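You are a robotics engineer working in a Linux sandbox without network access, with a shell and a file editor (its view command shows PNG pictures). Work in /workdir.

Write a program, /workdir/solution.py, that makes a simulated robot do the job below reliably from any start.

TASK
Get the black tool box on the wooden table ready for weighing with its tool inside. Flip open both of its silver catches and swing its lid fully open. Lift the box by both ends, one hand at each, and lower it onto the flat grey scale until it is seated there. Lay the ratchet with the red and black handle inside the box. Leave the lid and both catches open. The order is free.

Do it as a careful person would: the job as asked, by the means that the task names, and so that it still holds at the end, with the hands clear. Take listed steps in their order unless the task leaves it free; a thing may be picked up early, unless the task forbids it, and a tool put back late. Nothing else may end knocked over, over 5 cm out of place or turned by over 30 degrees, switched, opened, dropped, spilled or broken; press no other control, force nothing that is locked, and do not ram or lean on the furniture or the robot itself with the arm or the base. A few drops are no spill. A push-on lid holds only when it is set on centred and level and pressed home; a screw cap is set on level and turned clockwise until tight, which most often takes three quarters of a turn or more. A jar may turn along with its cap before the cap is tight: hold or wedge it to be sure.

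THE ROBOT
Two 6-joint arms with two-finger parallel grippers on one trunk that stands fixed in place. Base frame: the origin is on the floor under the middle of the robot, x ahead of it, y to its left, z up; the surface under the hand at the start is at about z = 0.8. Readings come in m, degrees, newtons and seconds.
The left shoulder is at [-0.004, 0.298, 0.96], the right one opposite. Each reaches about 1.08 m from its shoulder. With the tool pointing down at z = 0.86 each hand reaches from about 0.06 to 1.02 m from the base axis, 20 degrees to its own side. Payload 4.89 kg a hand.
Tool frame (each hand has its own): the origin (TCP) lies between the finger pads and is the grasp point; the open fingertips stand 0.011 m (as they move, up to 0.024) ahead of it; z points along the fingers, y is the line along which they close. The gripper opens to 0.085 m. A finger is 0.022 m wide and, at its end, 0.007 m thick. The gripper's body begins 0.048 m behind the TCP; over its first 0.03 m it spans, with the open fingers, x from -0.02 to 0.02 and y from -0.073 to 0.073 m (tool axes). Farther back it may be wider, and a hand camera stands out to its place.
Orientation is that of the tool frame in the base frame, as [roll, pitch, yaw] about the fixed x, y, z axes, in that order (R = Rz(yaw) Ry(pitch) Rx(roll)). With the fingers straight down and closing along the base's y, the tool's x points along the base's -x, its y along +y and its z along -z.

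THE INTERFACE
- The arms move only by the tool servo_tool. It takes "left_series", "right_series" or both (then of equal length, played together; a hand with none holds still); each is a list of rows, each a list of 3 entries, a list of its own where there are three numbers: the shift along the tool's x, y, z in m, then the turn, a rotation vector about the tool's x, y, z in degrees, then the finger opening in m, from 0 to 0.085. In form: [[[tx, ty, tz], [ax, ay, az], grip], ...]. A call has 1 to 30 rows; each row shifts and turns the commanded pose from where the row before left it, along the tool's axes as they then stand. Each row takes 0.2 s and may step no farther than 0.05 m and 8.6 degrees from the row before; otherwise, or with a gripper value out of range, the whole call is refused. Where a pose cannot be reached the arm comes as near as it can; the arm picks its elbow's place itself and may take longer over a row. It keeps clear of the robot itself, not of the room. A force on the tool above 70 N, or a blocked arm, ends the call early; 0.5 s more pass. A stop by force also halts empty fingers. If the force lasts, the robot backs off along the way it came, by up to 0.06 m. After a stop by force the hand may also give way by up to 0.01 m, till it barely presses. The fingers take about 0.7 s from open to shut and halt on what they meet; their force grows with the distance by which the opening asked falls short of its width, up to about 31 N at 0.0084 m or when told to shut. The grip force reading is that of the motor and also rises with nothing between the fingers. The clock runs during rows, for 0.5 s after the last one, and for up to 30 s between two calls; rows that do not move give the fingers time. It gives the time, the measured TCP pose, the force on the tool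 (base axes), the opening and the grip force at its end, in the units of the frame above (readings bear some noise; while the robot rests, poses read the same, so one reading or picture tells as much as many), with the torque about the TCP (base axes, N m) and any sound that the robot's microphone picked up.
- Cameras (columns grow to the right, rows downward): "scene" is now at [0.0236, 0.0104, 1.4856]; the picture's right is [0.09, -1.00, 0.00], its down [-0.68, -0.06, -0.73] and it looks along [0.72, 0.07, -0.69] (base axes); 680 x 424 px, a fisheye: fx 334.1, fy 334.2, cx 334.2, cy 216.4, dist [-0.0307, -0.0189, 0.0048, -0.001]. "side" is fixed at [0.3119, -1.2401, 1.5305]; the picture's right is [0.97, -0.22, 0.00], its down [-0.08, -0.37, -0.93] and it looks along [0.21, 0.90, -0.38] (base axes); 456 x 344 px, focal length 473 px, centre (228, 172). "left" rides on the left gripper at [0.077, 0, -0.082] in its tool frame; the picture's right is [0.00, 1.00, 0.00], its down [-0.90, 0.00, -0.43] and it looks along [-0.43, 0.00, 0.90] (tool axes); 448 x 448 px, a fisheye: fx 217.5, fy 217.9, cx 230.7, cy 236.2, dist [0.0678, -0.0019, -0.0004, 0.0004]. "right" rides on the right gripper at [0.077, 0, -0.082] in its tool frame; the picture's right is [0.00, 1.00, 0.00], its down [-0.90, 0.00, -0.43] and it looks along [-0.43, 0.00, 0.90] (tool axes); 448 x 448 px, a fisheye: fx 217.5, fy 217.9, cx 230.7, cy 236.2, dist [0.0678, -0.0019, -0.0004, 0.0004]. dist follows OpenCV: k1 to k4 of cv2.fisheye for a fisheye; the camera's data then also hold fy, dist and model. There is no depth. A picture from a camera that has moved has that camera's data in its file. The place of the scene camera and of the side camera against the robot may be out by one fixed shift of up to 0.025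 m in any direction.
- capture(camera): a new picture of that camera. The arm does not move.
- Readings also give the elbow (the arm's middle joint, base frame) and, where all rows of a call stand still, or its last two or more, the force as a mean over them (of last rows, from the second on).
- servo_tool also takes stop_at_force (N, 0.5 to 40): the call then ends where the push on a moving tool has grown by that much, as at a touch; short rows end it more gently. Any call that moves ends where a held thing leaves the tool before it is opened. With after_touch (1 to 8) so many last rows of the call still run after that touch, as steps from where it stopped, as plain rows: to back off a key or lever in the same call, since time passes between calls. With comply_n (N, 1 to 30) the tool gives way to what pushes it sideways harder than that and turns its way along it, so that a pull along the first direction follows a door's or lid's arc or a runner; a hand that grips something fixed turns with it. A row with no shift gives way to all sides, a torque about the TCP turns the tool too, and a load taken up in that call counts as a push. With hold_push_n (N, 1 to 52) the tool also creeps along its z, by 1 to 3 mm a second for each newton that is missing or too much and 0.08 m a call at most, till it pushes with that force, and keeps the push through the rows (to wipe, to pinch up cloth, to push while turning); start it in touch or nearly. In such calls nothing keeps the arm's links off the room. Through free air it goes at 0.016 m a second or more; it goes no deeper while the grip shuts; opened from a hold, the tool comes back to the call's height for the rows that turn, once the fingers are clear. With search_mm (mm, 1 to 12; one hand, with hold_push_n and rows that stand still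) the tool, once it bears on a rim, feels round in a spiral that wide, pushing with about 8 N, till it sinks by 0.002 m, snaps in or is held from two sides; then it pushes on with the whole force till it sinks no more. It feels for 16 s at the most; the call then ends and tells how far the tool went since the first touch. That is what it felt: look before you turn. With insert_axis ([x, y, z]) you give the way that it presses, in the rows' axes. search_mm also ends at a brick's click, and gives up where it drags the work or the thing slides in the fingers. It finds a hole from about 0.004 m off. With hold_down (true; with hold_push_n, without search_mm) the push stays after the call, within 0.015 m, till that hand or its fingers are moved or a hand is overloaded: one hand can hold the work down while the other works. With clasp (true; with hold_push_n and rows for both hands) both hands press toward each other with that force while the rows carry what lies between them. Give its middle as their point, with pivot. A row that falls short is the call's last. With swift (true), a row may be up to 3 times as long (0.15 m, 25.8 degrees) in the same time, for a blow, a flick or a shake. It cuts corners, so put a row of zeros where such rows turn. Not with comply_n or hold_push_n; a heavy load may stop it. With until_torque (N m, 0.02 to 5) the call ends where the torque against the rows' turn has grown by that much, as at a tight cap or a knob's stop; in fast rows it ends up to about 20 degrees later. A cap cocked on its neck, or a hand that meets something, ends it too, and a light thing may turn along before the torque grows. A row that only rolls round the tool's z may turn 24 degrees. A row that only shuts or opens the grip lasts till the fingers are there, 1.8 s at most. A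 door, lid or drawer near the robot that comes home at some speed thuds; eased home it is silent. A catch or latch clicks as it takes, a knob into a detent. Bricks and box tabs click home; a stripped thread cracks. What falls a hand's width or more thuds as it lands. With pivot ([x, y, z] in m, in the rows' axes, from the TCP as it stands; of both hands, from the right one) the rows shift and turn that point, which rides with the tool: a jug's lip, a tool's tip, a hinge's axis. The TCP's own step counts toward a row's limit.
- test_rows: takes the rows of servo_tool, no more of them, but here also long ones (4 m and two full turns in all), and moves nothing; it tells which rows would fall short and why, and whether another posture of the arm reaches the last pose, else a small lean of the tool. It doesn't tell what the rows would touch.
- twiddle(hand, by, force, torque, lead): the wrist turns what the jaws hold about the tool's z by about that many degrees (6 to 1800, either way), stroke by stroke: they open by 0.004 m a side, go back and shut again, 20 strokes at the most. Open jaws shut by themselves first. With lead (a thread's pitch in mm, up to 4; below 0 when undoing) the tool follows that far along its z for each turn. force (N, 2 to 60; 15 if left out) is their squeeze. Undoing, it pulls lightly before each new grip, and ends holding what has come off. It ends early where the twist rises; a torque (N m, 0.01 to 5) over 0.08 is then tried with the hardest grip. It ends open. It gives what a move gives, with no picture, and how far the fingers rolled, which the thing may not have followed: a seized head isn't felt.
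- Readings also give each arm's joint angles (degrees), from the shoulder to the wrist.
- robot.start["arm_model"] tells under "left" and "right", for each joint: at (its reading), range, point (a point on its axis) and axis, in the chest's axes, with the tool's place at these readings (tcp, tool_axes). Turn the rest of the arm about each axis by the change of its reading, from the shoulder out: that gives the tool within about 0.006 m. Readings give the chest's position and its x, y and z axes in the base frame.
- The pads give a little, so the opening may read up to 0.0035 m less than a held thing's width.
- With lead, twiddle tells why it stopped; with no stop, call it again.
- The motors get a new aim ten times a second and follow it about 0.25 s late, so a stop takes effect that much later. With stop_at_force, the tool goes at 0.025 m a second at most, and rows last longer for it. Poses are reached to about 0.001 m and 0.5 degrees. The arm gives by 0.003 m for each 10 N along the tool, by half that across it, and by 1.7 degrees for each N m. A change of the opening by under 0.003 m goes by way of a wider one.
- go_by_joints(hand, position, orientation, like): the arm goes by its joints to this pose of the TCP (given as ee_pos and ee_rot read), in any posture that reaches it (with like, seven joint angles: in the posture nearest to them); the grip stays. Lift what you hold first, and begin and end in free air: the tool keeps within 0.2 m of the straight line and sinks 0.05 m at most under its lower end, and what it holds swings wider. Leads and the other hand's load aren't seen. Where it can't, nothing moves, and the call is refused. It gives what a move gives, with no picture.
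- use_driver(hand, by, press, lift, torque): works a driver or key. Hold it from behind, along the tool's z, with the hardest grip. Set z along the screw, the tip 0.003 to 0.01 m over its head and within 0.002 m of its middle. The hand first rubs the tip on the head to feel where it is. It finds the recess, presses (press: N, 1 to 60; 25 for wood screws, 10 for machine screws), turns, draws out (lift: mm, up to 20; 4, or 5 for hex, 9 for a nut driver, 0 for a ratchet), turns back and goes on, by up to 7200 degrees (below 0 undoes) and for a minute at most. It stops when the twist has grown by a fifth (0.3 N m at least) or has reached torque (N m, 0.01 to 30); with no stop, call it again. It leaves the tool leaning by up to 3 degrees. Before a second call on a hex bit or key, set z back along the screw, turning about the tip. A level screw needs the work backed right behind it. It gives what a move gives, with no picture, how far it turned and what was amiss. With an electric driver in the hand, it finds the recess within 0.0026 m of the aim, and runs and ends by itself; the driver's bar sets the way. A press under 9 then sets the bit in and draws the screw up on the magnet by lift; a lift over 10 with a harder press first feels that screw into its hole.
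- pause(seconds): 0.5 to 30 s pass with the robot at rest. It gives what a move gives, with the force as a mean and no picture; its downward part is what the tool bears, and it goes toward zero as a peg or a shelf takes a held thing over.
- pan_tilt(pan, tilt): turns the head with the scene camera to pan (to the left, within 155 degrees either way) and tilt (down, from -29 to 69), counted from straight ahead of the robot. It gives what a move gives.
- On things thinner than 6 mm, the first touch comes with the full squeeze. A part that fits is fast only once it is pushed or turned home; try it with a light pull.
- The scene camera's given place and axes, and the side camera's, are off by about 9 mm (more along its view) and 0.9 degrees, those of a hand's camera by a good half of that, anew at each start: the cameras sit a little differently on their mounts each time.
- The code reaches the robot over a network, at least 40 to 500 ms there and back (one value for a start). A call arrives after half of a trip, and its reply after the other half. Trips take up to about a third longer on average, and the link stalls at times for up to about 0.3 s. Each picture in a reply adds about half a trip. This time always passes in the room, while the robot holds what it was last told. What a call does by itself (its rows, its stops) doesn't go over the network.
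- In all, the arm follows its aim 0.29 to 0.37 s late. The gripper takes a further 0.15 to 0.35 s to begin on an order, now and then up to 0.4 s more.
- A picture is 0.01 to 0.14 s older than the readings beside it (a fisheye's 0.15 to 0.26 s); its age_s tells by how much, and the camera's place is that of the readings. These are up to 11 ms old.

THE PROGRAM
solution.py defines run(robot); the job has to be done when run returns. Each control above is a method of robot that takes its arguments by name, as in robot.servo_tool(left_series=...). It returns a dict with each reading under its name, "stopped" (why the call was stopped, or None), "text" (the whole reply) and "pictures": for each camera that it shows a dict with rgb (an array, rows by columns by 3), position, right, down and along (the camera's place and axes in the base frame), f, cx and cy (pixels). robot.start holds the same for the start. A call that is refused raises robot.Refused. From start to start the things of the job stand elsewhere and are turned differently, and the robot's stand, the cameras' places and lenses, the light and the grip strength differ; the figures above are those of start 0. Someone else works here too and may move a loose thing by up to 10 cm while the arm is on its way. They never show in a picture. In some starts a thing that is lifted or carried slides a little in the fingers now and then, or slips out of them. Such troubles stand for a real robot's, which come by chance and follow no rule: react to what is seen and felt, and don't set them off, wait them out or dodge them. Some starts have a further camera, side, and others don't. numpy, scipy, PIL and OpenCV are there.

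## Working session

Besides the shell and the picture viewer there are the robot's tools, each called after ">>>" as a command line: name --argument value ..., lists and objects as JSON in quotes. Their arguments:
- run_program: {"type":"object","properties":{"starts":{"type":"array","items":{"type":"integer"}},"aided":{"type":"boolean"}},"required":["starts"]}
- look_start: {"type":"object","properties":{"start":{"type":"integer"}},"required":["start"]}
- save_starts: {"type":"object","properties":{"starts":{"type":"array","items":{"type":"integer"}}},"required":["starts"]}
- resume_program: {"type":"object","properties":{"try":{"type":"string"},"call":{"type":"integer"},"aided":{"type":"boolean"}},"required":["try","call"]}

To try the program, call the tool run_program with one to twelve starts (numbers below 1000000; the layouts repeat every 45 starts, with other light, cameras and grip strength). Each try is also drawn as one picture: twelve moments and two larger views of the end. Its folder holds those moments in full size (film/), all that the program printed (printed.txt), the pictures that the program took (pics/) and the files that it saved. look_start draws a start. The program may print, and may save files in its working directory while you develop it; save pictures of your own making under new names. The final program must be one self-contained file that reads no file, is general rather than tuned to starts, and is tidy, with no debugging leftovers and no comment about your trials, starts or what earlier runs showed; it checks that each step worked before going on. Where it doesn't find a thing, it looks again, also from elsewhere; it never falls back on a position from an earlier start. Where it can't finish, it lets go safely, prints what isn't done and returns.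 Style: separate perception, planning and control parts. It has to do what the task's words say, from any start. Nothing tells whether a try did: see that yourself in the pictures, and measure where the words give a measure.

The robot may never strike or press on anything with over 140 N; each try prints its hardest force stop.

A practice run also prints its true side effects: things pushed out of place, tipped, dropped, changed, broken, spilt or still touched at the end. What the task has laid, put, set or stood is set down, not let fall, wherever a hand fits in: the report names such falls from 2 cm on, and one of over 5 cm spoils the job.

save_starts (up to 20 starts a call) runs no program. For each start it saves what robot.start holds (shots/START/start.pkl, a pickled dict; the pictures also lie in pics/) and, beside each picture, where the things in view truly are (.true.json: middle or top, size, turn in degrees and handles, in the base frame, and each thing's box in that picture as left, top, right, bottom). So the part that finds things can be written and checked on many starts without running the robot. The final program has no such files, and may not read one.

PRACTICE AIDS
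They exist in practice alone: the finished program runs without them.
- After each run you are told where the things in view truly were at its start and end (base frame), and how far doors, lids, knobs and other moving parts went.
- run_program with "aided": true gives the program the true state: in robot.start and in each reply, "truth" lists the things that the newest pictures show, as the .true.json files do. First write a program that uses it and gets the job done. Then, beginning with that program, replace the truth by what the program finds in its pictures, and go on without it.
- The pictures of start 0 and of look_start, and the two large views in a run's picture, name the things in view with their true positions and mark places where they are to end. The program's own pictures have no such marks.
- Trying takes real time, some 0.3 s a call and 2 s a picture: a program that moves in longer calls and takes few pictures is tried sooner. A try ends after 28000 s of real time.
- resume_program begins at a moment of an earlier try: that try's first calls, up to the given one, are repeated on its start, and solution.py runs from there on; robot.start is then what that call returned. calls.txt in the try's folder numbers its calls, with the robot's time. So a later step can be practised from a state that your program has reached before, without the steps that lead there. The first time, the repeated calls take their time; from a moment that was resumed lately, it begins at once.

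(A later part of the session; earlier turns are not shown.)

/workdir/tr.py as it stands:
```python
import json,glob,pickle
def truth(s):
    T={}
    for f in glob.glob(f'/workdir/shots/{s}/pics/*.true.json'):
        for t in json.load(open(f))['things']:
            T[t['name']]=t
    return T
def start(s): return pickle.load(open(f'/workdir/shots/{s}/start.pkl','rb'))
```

View /workdir/pics/a.png

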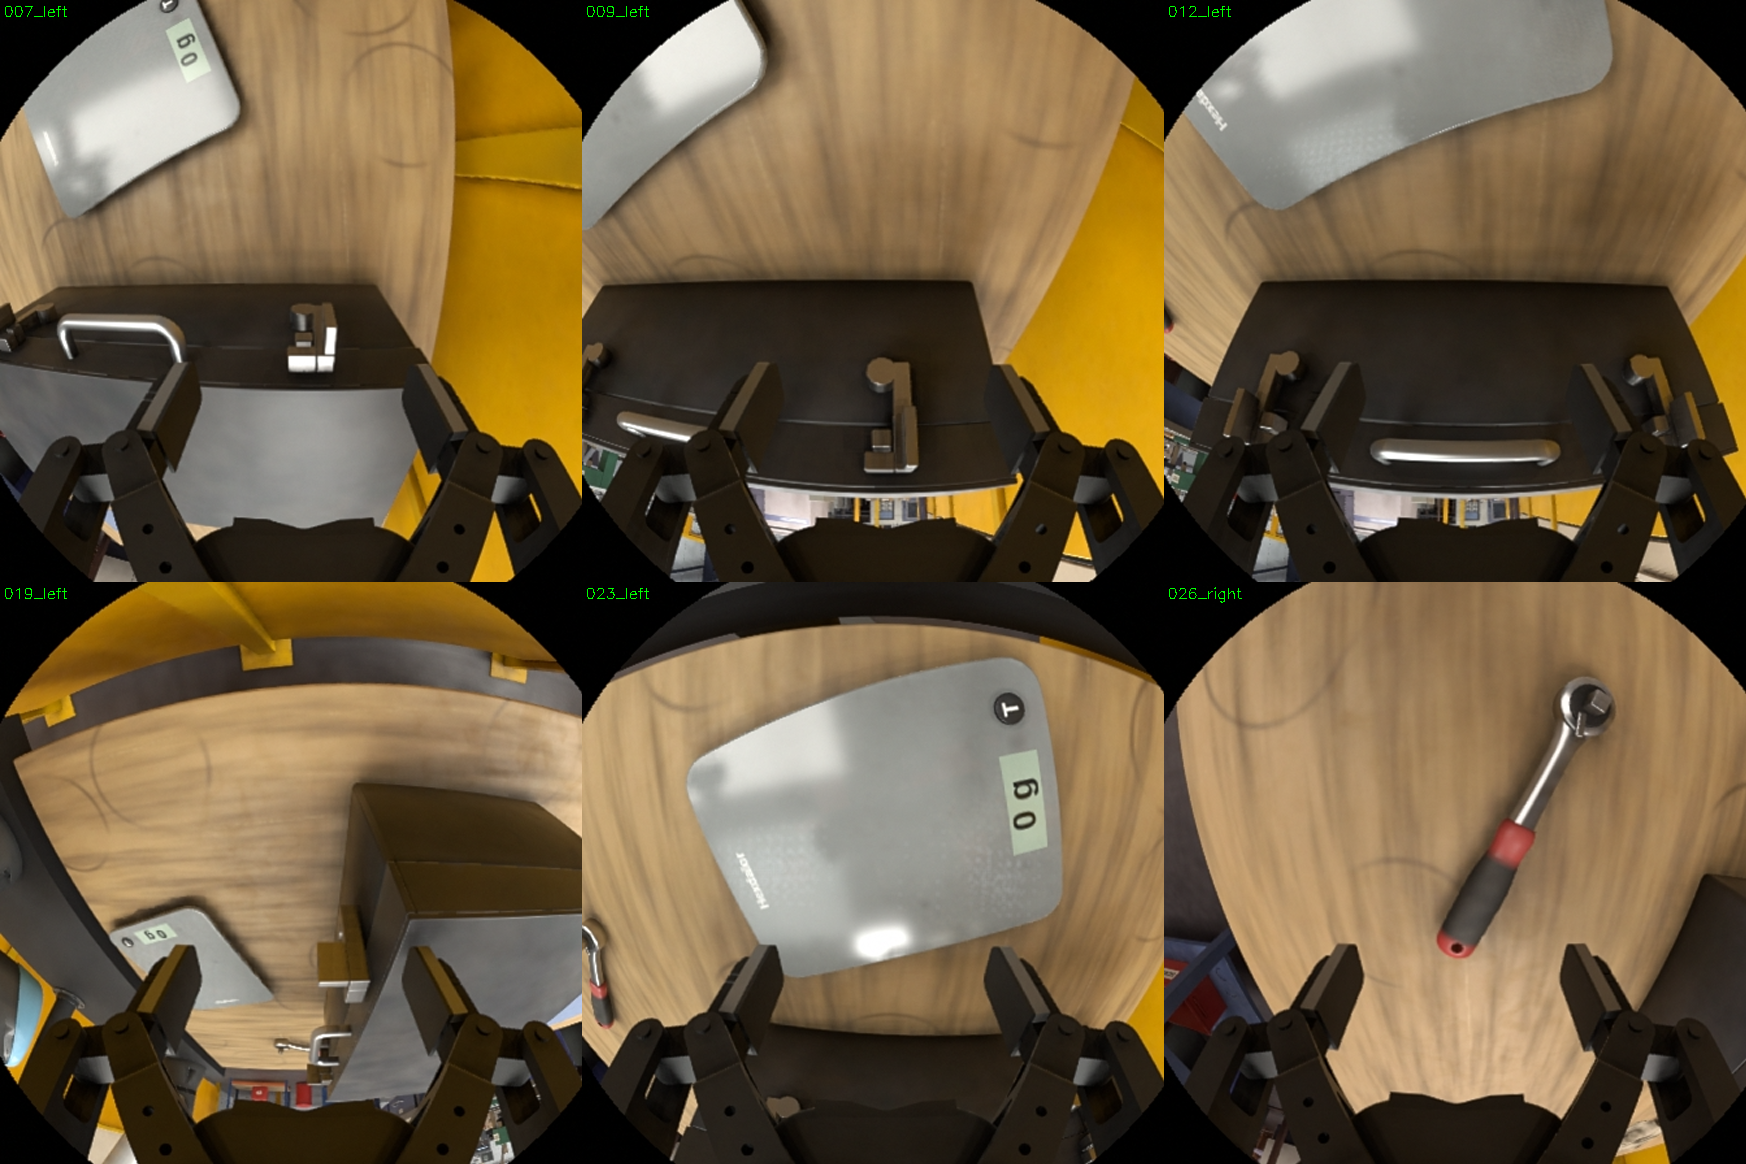

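View /workdir/runs/004_start6/film.png

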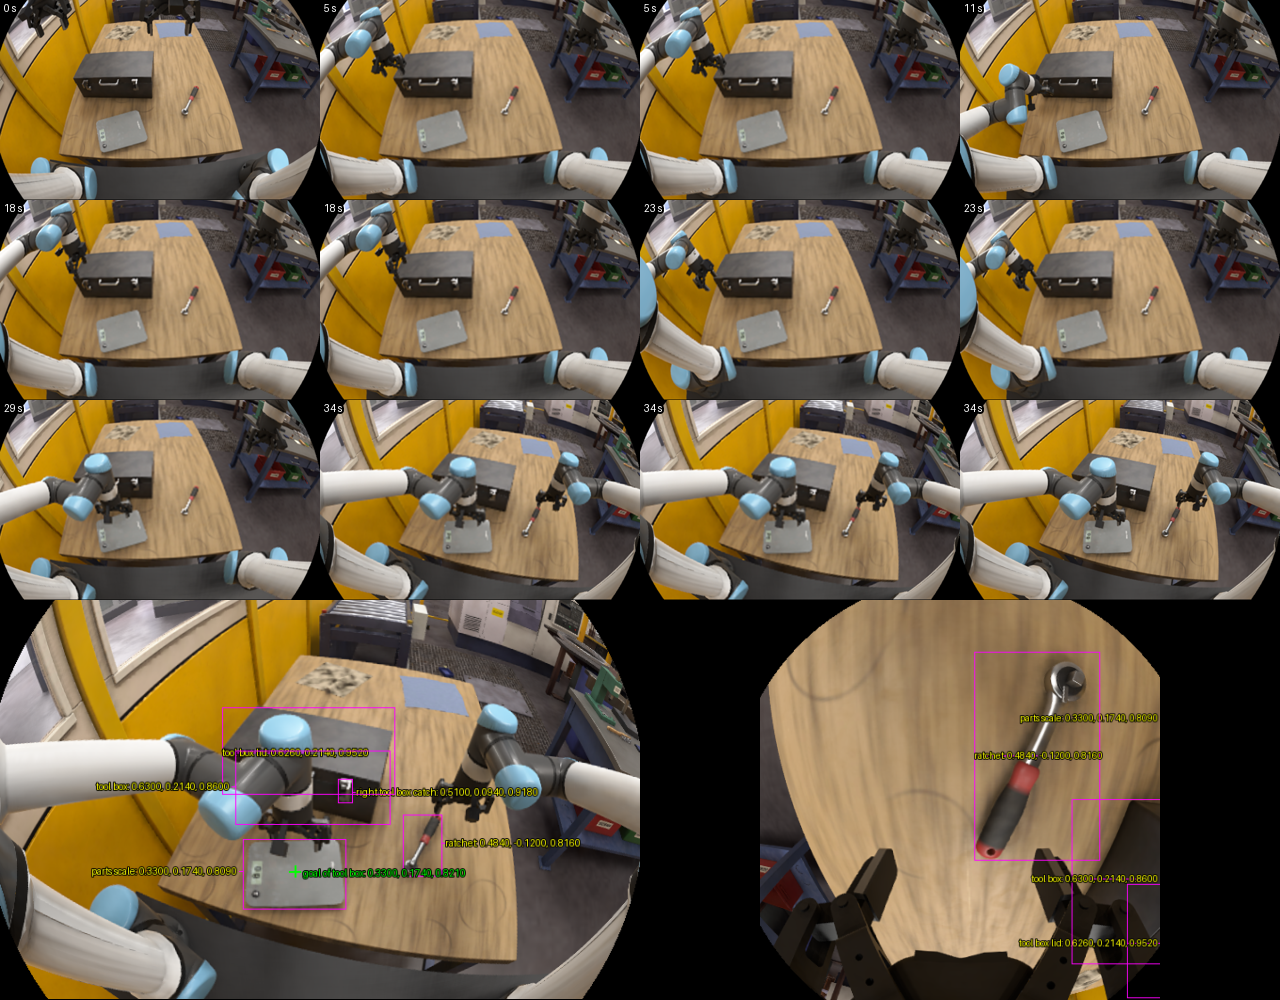

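```bash
cd /workdir; cat > cam.py <<'E'
import numpy as np, cv2, json
class Cam:
    def __init__(s,p):
        s.rgb=p.get('rgb'); s.p=np.array(p['position'],float)
        s.R=np.array([p['right'],p['down'],p['along']],float)
        s.f=p['f']; s.fy=p.get('fy',p['f']); s.cx=p['cx']; s.cy=p['cy']; s.k=np.array(p['dist']) if p.get('model')=='fisheye' else None
    def proj(s,P):
        q=(np.asarray(P,float)-s.p)@s.R.T
        if s.k is None:
            return np.stack([s.cx+s.f*q[...,0]/q[...,2],s.cy+s.fy*q[...,1]/q[...,2]],-1)
        r=np.hypot(q[...,0],q[...,1])+1e-12; t=np.arctan2(r,q[...,2]); t2=t*t; k=s.k
        d=t*(1+t2*(k[0]+t2*(k[1]+t2*(k[2]+t2*k[3]))))
        d=np.where(t>1.5,10,d)
        return np.stack([s.cx+s.f*d*q[...,0]/r,s.cy+s.fy*d*q[...,1]/r],-1)
    def ray(s,uv):
        uv=np.asarray(uv,float); x=(uv[...,0]-s.cx)/s.f; y=(uv[...,1]-s.cy)/s.fy
        if s.k is None:
            q=np.stack([x,y,np.ones_like(x)],-1); q/=np.linalg.norm(q,axis=-1,keepdims=True); return q@s.R
        d=np.hypot(x,y)+1e-12; t=d.copy(); k=s.k
        for _ in range(12):
            t2=t*t; t=d/(1+t2*(k[0]+t2*(k[1]+t2*(k[2]+t2*k[3]))))
        return np.stack([np.sin(t)*x/d,np.sin(t)*y/d,np.cos(t)],-1)@s.R
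    def onz(s,uv,z):
        r=s.ray(uv); return s.p+r*((z-s.p[2])/r[...,2])[...,None]
    def plane(s,o,u,v,ur,vr,res):
        U,V=np.meshgrid(np.arange(ur[0],ur[1],res*np.sign(ur[1]-ur[0])),np.arange(vr[0],vr[1],res*np.sign(vr[1]-vr[0])))
        P=np.array(o)+U[...,None]*np.array(u)+V[...,None]*np.array(v)
        m=s.proj(P).astype(np.float32)
        return cv2.remap(s.rgb,m[...,0],m[...,1],cv2.INTER_CUBIC)
def load(path):
    p=json.load(open(path+'.json')); p['rgb']=cv2.imread(path+'.png')[:,:,::-1].copy(); return Cam(p)
def grid(im,ur,vr,res,step):
    im=im.copy()
    for a in np.arange(np.ceil(min(ur)/step),max(ur)/step)*step:
        x=int(round(abs(a-ur[0])/res)); cv2.line(im,(x,0),(x,im.shape[0]),(0,160,255),1); cv2.putText(im,'%.3g'%round(a,4),(x+2,12),0,0.4,(0,255,0),1)
    for a in np.arange(np.ceil(min(vr)/step),max(vr)/step)*step:
        y=int(round(abs(a-vr[0])/res)); cv2.line(im,(0,y),(im.shape[1],y),(0,160,255),1); cv2.putText(im,'%.3g'%round(a,4),(2,y-2),0,0.4,(0,255,0),1)
    return im
E
python3 -c "
from cam import *
P='runs/004_start6/pics/'
ims=[]
ur=(1.1,-0.7);vr=(1.6,-0.2)
for n,z in (('000_scene',0.8),('019_left',0.8),('019_left',0.0)):
    c=load(P+n); im=c.plane([0,0,z],[0,1,0],[1,0,0],ur,vr,0.003); ims.append(grid(im,ur,vr,0.003,0.2))
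cv2.imwrite('pics/a.png',np.hstack(ims)[:,:,::-1])
"
```

```text
(no output)
```

View /workdir/pics/a.png

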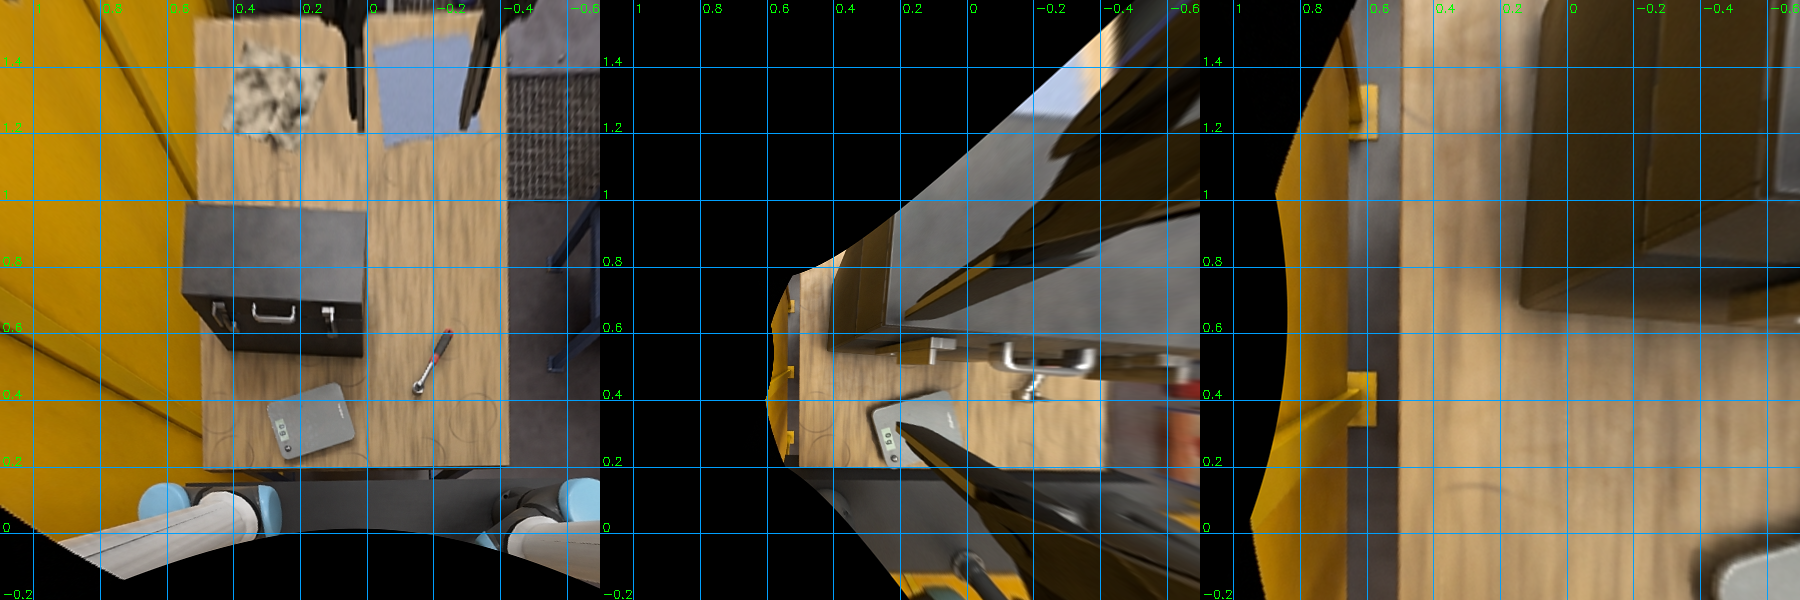

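```bash
cd /workdir; python3 -c "
from cam import *
from tr import *
ur=(1.0,-1.0);vr=(1.7,-0.1)
ims=[]
for s in range(45):
    c=Cam(start(s)['pictures']['scene']); im=c.plane([0,0,0.8],[0,1,0],[1,0,0],ur,vr,0.009)
    for y in (0.42,-0.42): cv2.circle(im,(int((1-y)/0.009),int((1.7-0.06)/0.009)),4,(255,0,0),-1)
    for y in (0.6,): cv2.line(im,(int((1-y)/0.009),0),(int((1-y)/0.009),300),(0,255,255),1)
    cv2.putText(im,str(s),(5,20),0,0.7,(0,255,0),2); ims.append(im)
ims+= [ims[0]*0]*3
cv2.imwrite('pics/a.png',np.vstack([np.hstack(ims[i*8:i*8+8]) for i in range(6)])[:,:,::-1])
"
```

```text
(no output)
```

View /workdir/pics/a.png

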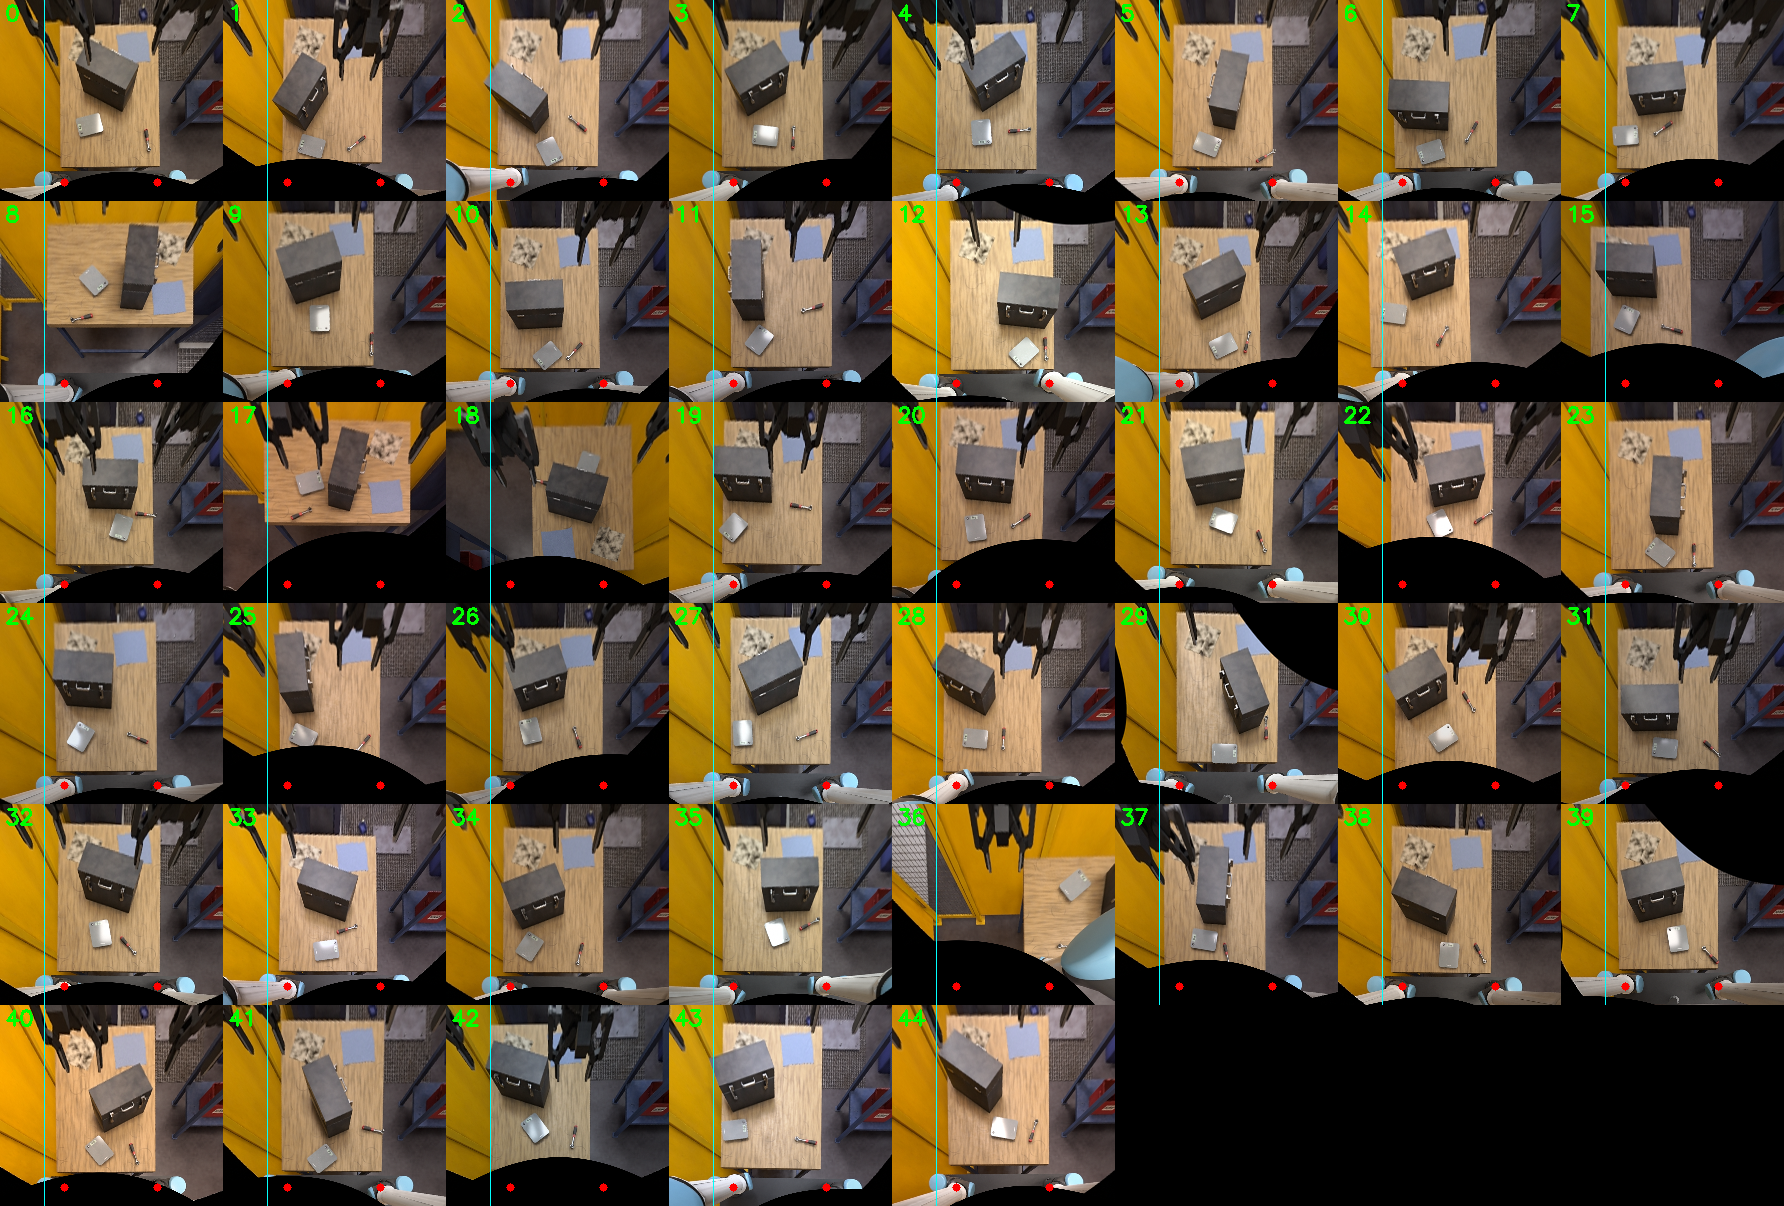

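```bash
cd /workdir; cat > g1.py <<'E'
from cam import *
P='runs/004_start6/pics/'
a=np.radians(-4.2); Rb=np.array([[np.cos(a),-np.sin(a),0],[np.sin(a),np.cos(a),0],[0,0,1]]); c0=np.array([0.63,0.214,0.8])
def view(n,o,u,v,ur,vr,res,step,g=1.6):
    c=load(P+n); im=c.plane(c0+Rb@np.array(o),Rb@np.array(u),Rb@np.array(v),ur,vr,res)
    im=(255*(im/255.)**(1/g)).astype(np.uint8)
    print(n,Rb.T@(c.p-c0))
    return grid(im,ur,vr,res,step)
A=view('009_left',[-0.102,0,0],[0,1,0],[0,0,1],(0.22,0.07),(0.2,0.05),0.00025,0.02)
B=view('009_left',[-0.112,0,0],[0,1,0],[0,0,1],(0.22,0.07),(0.2,0.05),0.00025,0.02)
C=view('019_left',[0,0.136,0],[1,0,0],[0,0,1],(-0.2,-0.05),(0.2,0.05),0.00025,0.02)
D=view('007_left',[0,0,0.155],[0,1,0],[1,0,0],(0.22,0.07),(-0.05,-0.2),0.00025,0.02)
E=view('007_left',[0,0,0.141],[0,1,0],[1,0,0],(0.075,-0.075),(-0.05,-0.2),0.00025,0.02)
F=view('019_left',[0,0.2,0],[1,0,0],[0,0,1],(-0.15,0.15),(0.25,-0.05),0.0005,0.02)
f=lambda x:x[:600,:600]
cv2.imwrite('pics/a.png',np.vstack([np.hstack([f(A),f(B),f(C)]),np.hstack([f(D),f(E),f(F)])])[:,:,::-1])
E
python3 g1.py
```

```text
009_left [-0.27587201  0.11921579  0.1681    ]
009_left [-0.27587201  0.11921579  0.1681    ]
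019_left [-0.1416341   0.27927698  0.238     ]
007_left [-0.20614852  0.11872088  0.2796    ]
007_left [-0.20614852  0.11872088  0.2796    ]
019_left [-0.1416341   0.27927698  0.238     ]
```

View /workdir/pics/a.png

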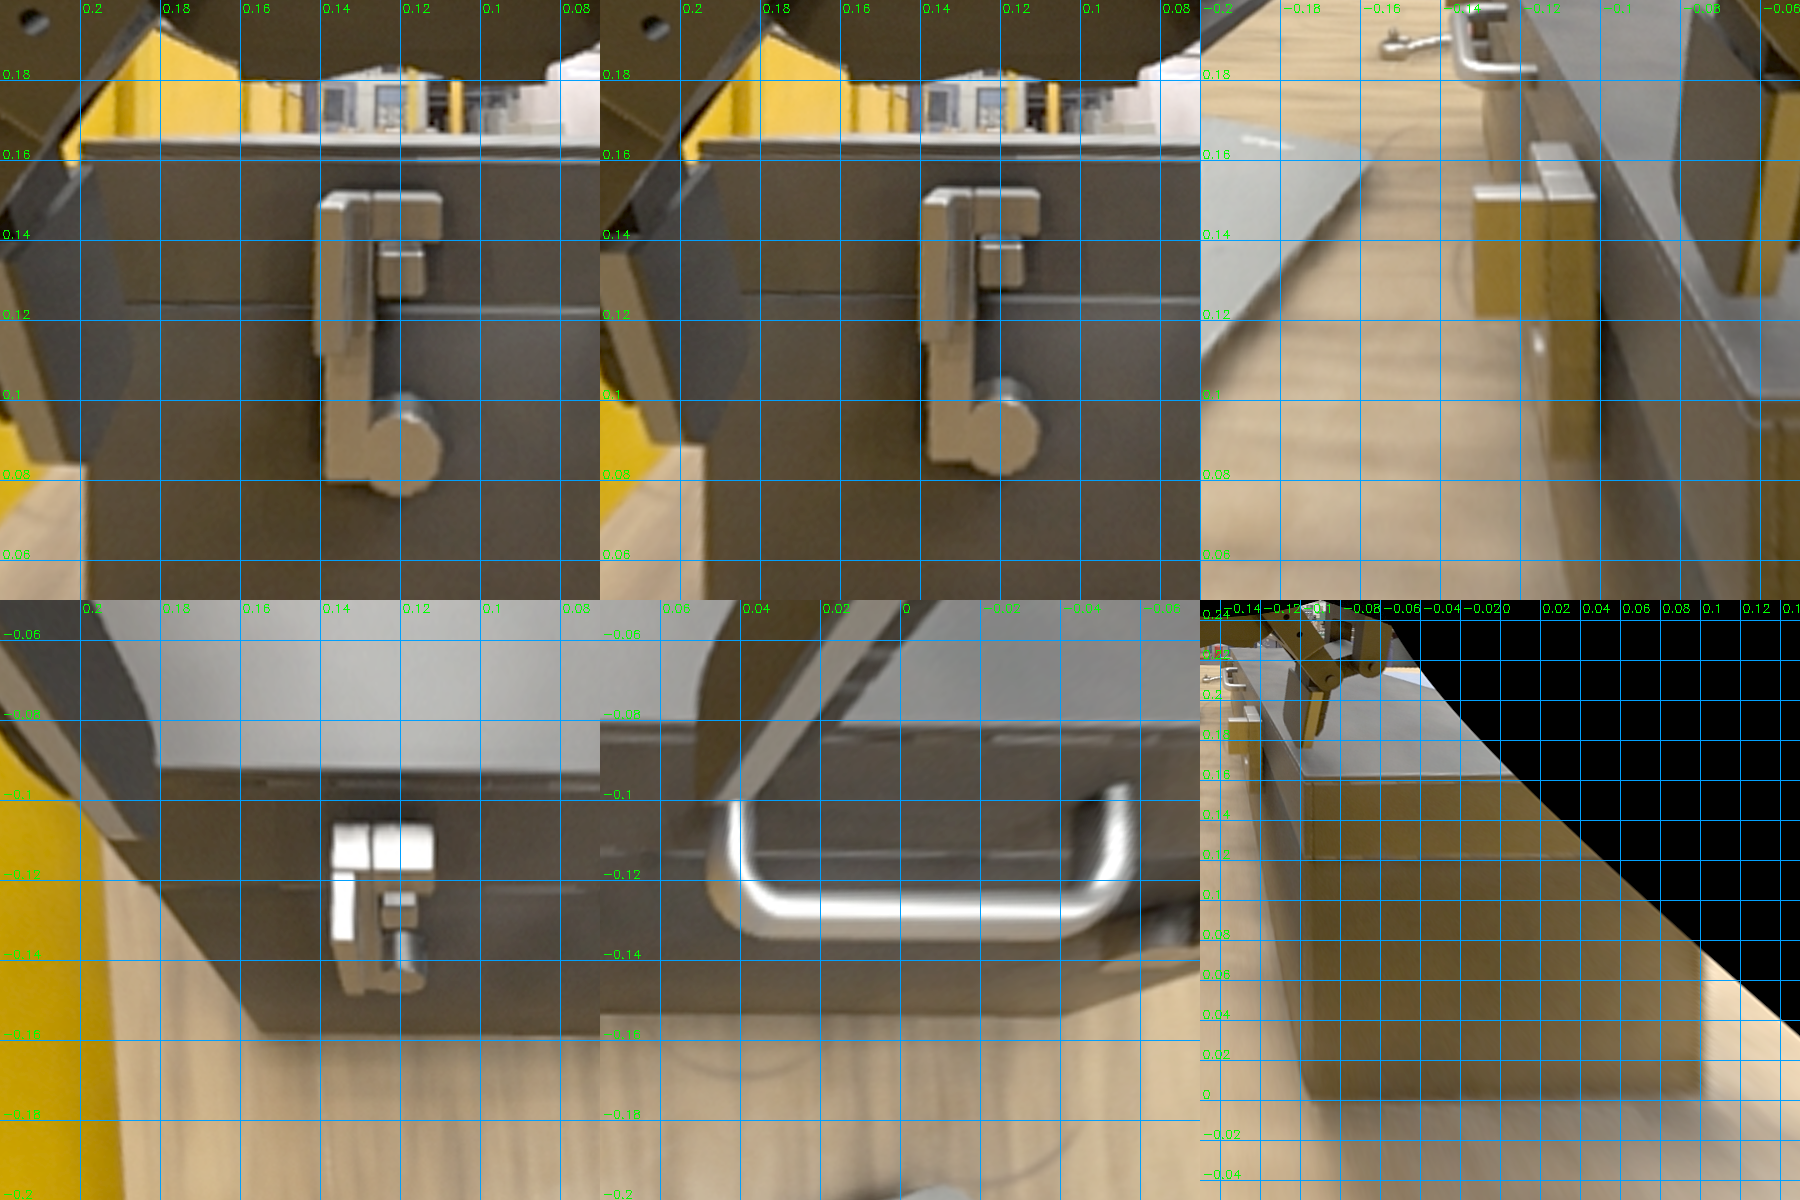

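```bash
cd /workdir; cat > explib.py <<'E'
import numpy as np, time
from scipy.spatial.transform import Rotation as Rot
np.set_printoptions(precision=4,suppress=True,linewidth=200)
def R_of(rpy): return Rot.from_euler('xyz',rpy,degrees=True).as_matrix()
def frame(z,x):
    z=np.array(z,float); z/=np.linalg.norm(z); x=np.array(x,float); x-=z*(x@z); x/=np.linalg.norm(x)
    return np.column_stack([x,np.cross(z,x),z])
class X:
    def __init__(s,robot):
        s.robot=robot; s.r=robot.start; s.cmd={}; s.g={h:min(0.085,s.r[h+'_width']) for h in ('left','right')}; s.sync(); s.T={}; s.tr(robot.start)
    def tr(s,r):
        for t in r.get('truth',[]): s.T[t['name']]=t
    def meas(s,h): return np.array(s.r[h+'_ee_pos']),R_of(s.r[h+'_ee_rot'])
    def sync(s):
        for h in ('left','right'): s.cmd[h]=s.meas(h)
    def box(s):
        b=s.T['tool box']; Rb=R_of([0,0,b['yaw']]); c=np.array(b['centre'])-[0,0,0.06]
        return (lambda v:c+Rb@np.array(v,float)),(lambda v:Rb@np.array(v,float))
    def go(s,ds=0.04,da=8,tag='',hold=0,g=None,**kw):
        paths={h:kw.pop(h) for h in ('left','right') if h in kw}
        rows={h:[] for h in paths}
        if g is not None:
            for h in paths: s.g[h]=g
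        for i in range(len(next(iter(paths.values())))):
            n=1
            for h in paths:
                p0,R0=s.cmd[h]; p1,R1=paths[h][i]
                n=max(n,int(np.ceil(max(np.linalg.norm(p1-p0)/ds,np.degrees(Rot.from_matrix(R0.T@R1).magnitude())/da))))
            for h in paths:
                p0,R0=s.cmd[h]; p1,R1=paths[h][i]; p1=np.array(p1,float)
                rv=Rot.from_matrix(R0.T@R1).as_rotvec(); R=R0
                for _ in range(n):
                    rows[h].append([(R.T@(p1-p0)/n).tolist(),np.degrees(rv/n).tolist(),s.g[h]]); R=R@Rot.from_rotvec(rv/n).as_matrix()
                s.cmd[h]=(p1,R1)
        for h in paths: rows[h]+=[[[0,0,0],[0,0,0],s.g[h]]]*hold
        N=len(next(iter(rows.values())))
        for i in range(0,N,30):
            s.r=s.robot.servo_tool(**{h+'_series':rows[h][i:i+30] for h in rows},**kw); s.tr(s.r)
            if s.r['stopped']:
                for h in paths: s.cmd[h]=s.meas(h)
                break
        s.say(tag,paths)
    def say(s,tag,hs):
        r=s.r
        known=('clock','_ee_','contact_force','wrist_torque','_width','gripper_force','joint angles','_elbow','joints allow','chest','head pan','stops so far')
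        extra=[l for l in r['text'].split('\n') if not any(k in l for k in known)]
        print(tag,'t',r['clock'],*[f"| {h} p{np.array(r[h+'_ee_pos'])} e{(1000*(s.meas(h)[0]-s.cmd[h][0])).round(1)} F{r[h+'_contact_force']} M{r[h+'_wrist_torque']} w{r[h+'_width']} g{r[h+'_gripper_force']}" for h in hs],extra)
    def grip(s,g,*hs,tag='grip'):
        s.go(g=g,tag=tag,**{h:[s.cmd[h]] for h in hs})
    def cap(s,c):
        r=s.robot.capture(camera=c); s.tr(r); return r['pictures'][c]
    def state(s):
        print('   ',{k.replace('tool box','tb'):(v.get('now') if 'now' in v else (v['centre'],v['yaw'],v['tilt'])) for k,v in s.T.items()})
E
cat > e1.py <<'E'
def run(robot):
    x=X(robot); W,D=x.box()
    Rd=frame([0,0,-1],D([-1,0,0]))
    x.go(right=[([0.4,-0.35,1.2],Rd)],tag='park')
    for sg in (1,-1):
        x.go(left=[(W([-0.131,sg*0.095,0.24]),Rd)],g=0,tag='above')
        tip=0.024
        x.go(left=[(W([-0.131,sg*0.095,0.132+tip]),Rd)],tag='down',hold=3)
        if sg==1: x.cap('left')
        for y,z in ((0.115,0.132),(0.13,0.13),(0.145,0.122),(0.158,0.11),(0.165,0.098),(0.167,0.090),(0.167,0.086)):
            x.go(left=[(W([-0.131,sg*y,z+tip]),Rd)],ds=0.005,tag=f'c {y} {z}',hold=3); x.state()
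        x.go(left=[(W([-0.131,sg*0.17,0.24]),Rd)],tag='up'); x.cap('scene'); x.state()
    Rh=frame(D([0.7,0,-1]),D([0,-1,0]))
    hb=np.array([-0.128,0,0.141]); hinge=np.array([0.102,0,0.121])
    x.go(left=[(W(hb)-Rh[:,2]*0.08,Rh)],g=0.035,tag='pre')
    x.go(left=[(W(hb)-Rh[:,2]*0.008,Rh)],ds=0.015,tag='in'); x.cap('left')
    x.grip(0,'left')
    for a0 in range(0,105,15):
        pts=[]
        for a in (a0+5,a0+10,a0+15):
            R=frame(D([0.7-0.4*a/105,0,-1]),D([0,-1,0]))
            pts.append((W(hinge+R_of([0,a,0])@(hb-hinge))-R[:,2]*0.008,R))
        x.go(left=pts,tag=f'lid {a}',hold=3); x.state()
    x.grip(0.035,'left'); p,R=x.cmd['left']
    x.go(left=[(p-R[:,2]*0.08,R)],tag='out'); x.cap('scene'); x.cap('side'); x.state()
    W,D=x.box()
    x.go(left=[(W([-0.05,0.1,0.42]),Rd),(W([-0.03,0.19,0.22]),Rd)],g=0.085,tag='look'); x.cap('left')
    x.go(left=[(W([0.01,0.198,0.2]),Rd)],right=[(W([0.01,-0.198,0.2]),Rd)],g=0.05,tag='pre'); x.cap('right')
    x.go(left=[(W([0.01,0.198,0.098]),Rd)],right=[(W([0.01,-0.198,0.098]),Rd)],ds=0.015,tag='in',hold=4)
    x.grip(0,'left','right')
    for z in (0.104,0.11,0.135):
        x.go(left=[(W([0.01,0.198,z]),Rd)],right=[(W([0.01,-0.198,z]),Rd)],ds=0.005,tag='lift',hold=5); x.state()
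    x.cap('side'); x.state()
    d=np.array(x.T['parts scale']['centre'])-W([0,0,0]); d[2]=0
    x.go(left=[(W([0.01,0.198,0.135])+d,Rd)],right=[(W([0.01,-0.198,0.135])+d,Rd)],ds=0.015,tag='carry',hold=5); x.cap('side'); x.state()
    for z in (0.125,0.12,0.117,0.114):
        x.go(left=[(W([0.01,0.198,z])+d,Rd)],right=[(W([0.01,-0.198,z])+d,Rd)],ds=0.003,tag='lower',hold=5); x.state()
    x.grip(0.05,'left','right')
    x.go(left=[(W([0.01,0.198,0.25])+d,Rd)],right=[(W([0.01,-0.198,0.25])+d,Rd)],ds=0.02,tag='away'); x.cap('scene'); x.cap('side'); x.state()
E
cat explib.py e1.py > solution.py
```

```text
(no output)
```

>>> run_program --starts '[31]' --aided true

```text
start 31: the program crashed; ended at 87 s after 46 calls; force stops 0; side effects: tool box is still touched; picture: runs/005_start31/film.png
truly, at the start (base frame, m): left tool box catch middle [0.564, 0.299, 0.918], turned to 0.0 degrees (shut 0.0, open 80.0); right tool box catch middle [0.566, 0.043, 0.918], turned to 0.0 degrees (shut 0.0, open 80.0); tool box lid middle [0.672, 0.172, 0.952], turned to -0.0 degrees (shut 0.0, open 105.0); tool box middle [0.676, 0.172, 0.86], turned 0.0 degrees; parts scale middle [0.416, 0.079, 0.809], turned 173.0 degrees; ratchet middle [0.409, -0.338, 0.816], turned -133.0 degrees
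truly, at the end (base frame, m): left tool box catch middle [0.566, 0.319, 0.895], turned to 80.0 degrees (shut 0.0, open 80.0); right tool box catch middle [0.567, 0.023, 0.895], turned to 80.0 degrees (shut 0.0, open 80.0); tool box lid middle [0.841, 0.172, 1.013], turned to 105.0 degrees (shut 0.0, open 105.0); tool box middle [0.677, 0.171, 0.863], turned 0.0 degrees; parts scale middle [0.416, 0.079, 0.809], turned 173.0 degrees; ratchet middle [0.409, -0.338, 0.816], turned -133.0 degrees; inside of the tool box top [0.675, 0.171, 0.807], turned 0.0 degrees; parts scale tare button middle [0.371, 0.171, 0.819], slid to -0.0 (shut 0.0, open 0.002)
truly, parts that move: left tool box catch turns from 0 (shut) to 80 (open) degrees: 0 at the start, 0 to 80 on the way, 80 at the end; right tool box catch turns from 0 (shut) to 80 (open) degrees: 0 at the start, 0 to 80 on the way, 80 at the end; tool box lid turns from 0 (shut) to 105 (open) degrees: -0 at the start, -0 to 105 on the way, 105 at the end; parts scale tare button slides from 0 (shut) to 2 (open) mm: -0 at the start, -0 to -0 on the way, -0 at the end
3] M[-0.04, -0.01, 0.03] w0.0353 g0.1 ['left_mean force: [-0.16, -0.19, 0.0]', 'right_mean force: [0.23, -0.17, -0.1]']
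out t 69.8 | left p[0.8327 0.1704 1.2204] e[ 1.1 -1.6 -1.9] F[0.0, -0.4, -0.7] M[-0.01, 0.02, 0.0] w0.0353 g0.0 []
    {'left tb catch': 80.0, 'right tb catch': 80.0, 'tb lid': 105.0, 'tb': ([0.677, 0.172, 0.86], 0.0, 0), 'parts scale': ([0.416, 0.079, 0.809], 173.0, 0), 'ratchet': ([0.409, -0.338, 0.816], -133.0, 1), 'parts scale tare button': -0.0}
look t 74.8 | left p[0.6482 0.3608 1.0207] e[ 1.2 -1.2  0.7] F[0.6, 0.1, 0.7] M[-0.01, 0.0, -0.01] w0.0852 g0.0 []
pre t 79.1 | left p[0.6874 0.3697 0.9995] e[ 0.4 -0.3 -0.5] F[0.0, -0.7, 0.0] M[-0.03, 0.03, 0.0] w0.0507 g0.1 | right p[ 0.6857 -0.0271  1.    ] e[-1.3 -1.1  0. ] F[0.6, 0.4, 0.2] M[0.02, 0.0, -0.01] w0.0503 g0.0 []
in t 83.3 | left p[0.688  0.3689 0.8965] e[ 1.  -1.1 -1.5] F[0.6, 0.4, 0.5] M[0.01, 0.0, 0.01] w0.0507 g0.0 | right p[ 0.6874 -0.0257  0.8964] e[ 0.4  0.3 -1.6] F[-0.5, 0.1, -0.1] M[-0.03, 0.01, -0.02] w0.0501 g0.2 ['left_mean force: [0.05, 0.08, -0.07]', 'right_mean force: [0.11, 0.18, 0.01]']
grip t 85.1 | left p[0.6881 0.3698 0.8965] e[ 1.1 -0.2 -1.5] F[-0.2, 2.4, 0.3] M[0.07, 0.08, 0.1] w0.0041 g18.3 | right p[ 0.6873 -0.0262  0.8963] e[ 0.3 -0.2 -1.7] F[-0.3, -0.8, 0.5] M[-0.02, -0.06, 0.13] w0.0041 g18.6 ['left_mean force: [0.14, 1.16, 0.13]', 'right_mean force: [-0.18, -0.7, 0.12]']
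lift t 87.3 | left p[0.6882 0.3697 0.8998] e[ 1.2 -0.3 -4.2] F[0.6, 2.0, -10.1] M[0.01, 0.08, 0.1] w0.0041 g18.3 | right p[ 0.6877 -0.0265  0.8997] e[ 0.7 -0.5 -4.3] F[0.8, -1.8, -6.9] M[-0.06, 0.08, 0.08] w0.0041 g18.0 ['left_mean force: [1.08, 1.24, -9.75]', 'right_mean force: [0.38, -1.83, -7.83]']
Traceback (most recent call last):
  File "solution.py", line 85, in run
    x.go(left=[(W([0.01,0.198,z]),Rd)],right=[(W([0.01,-0.198,z]),Rd)],ds=0.005,tag='lift',hold=5); x.state()
                                                                                                    ~~~~~~~^^
  File "solution.py", line 53, in state
    print('   ',{k.replace('tool box','tb'):(v.get('now') if 'now' in v else (v['centre'],v['yaw'],v['tilt'])) for k,v in s.T.items()})
                                                                              ~^^^^^^^^^^
KeyError: 'centre'
```

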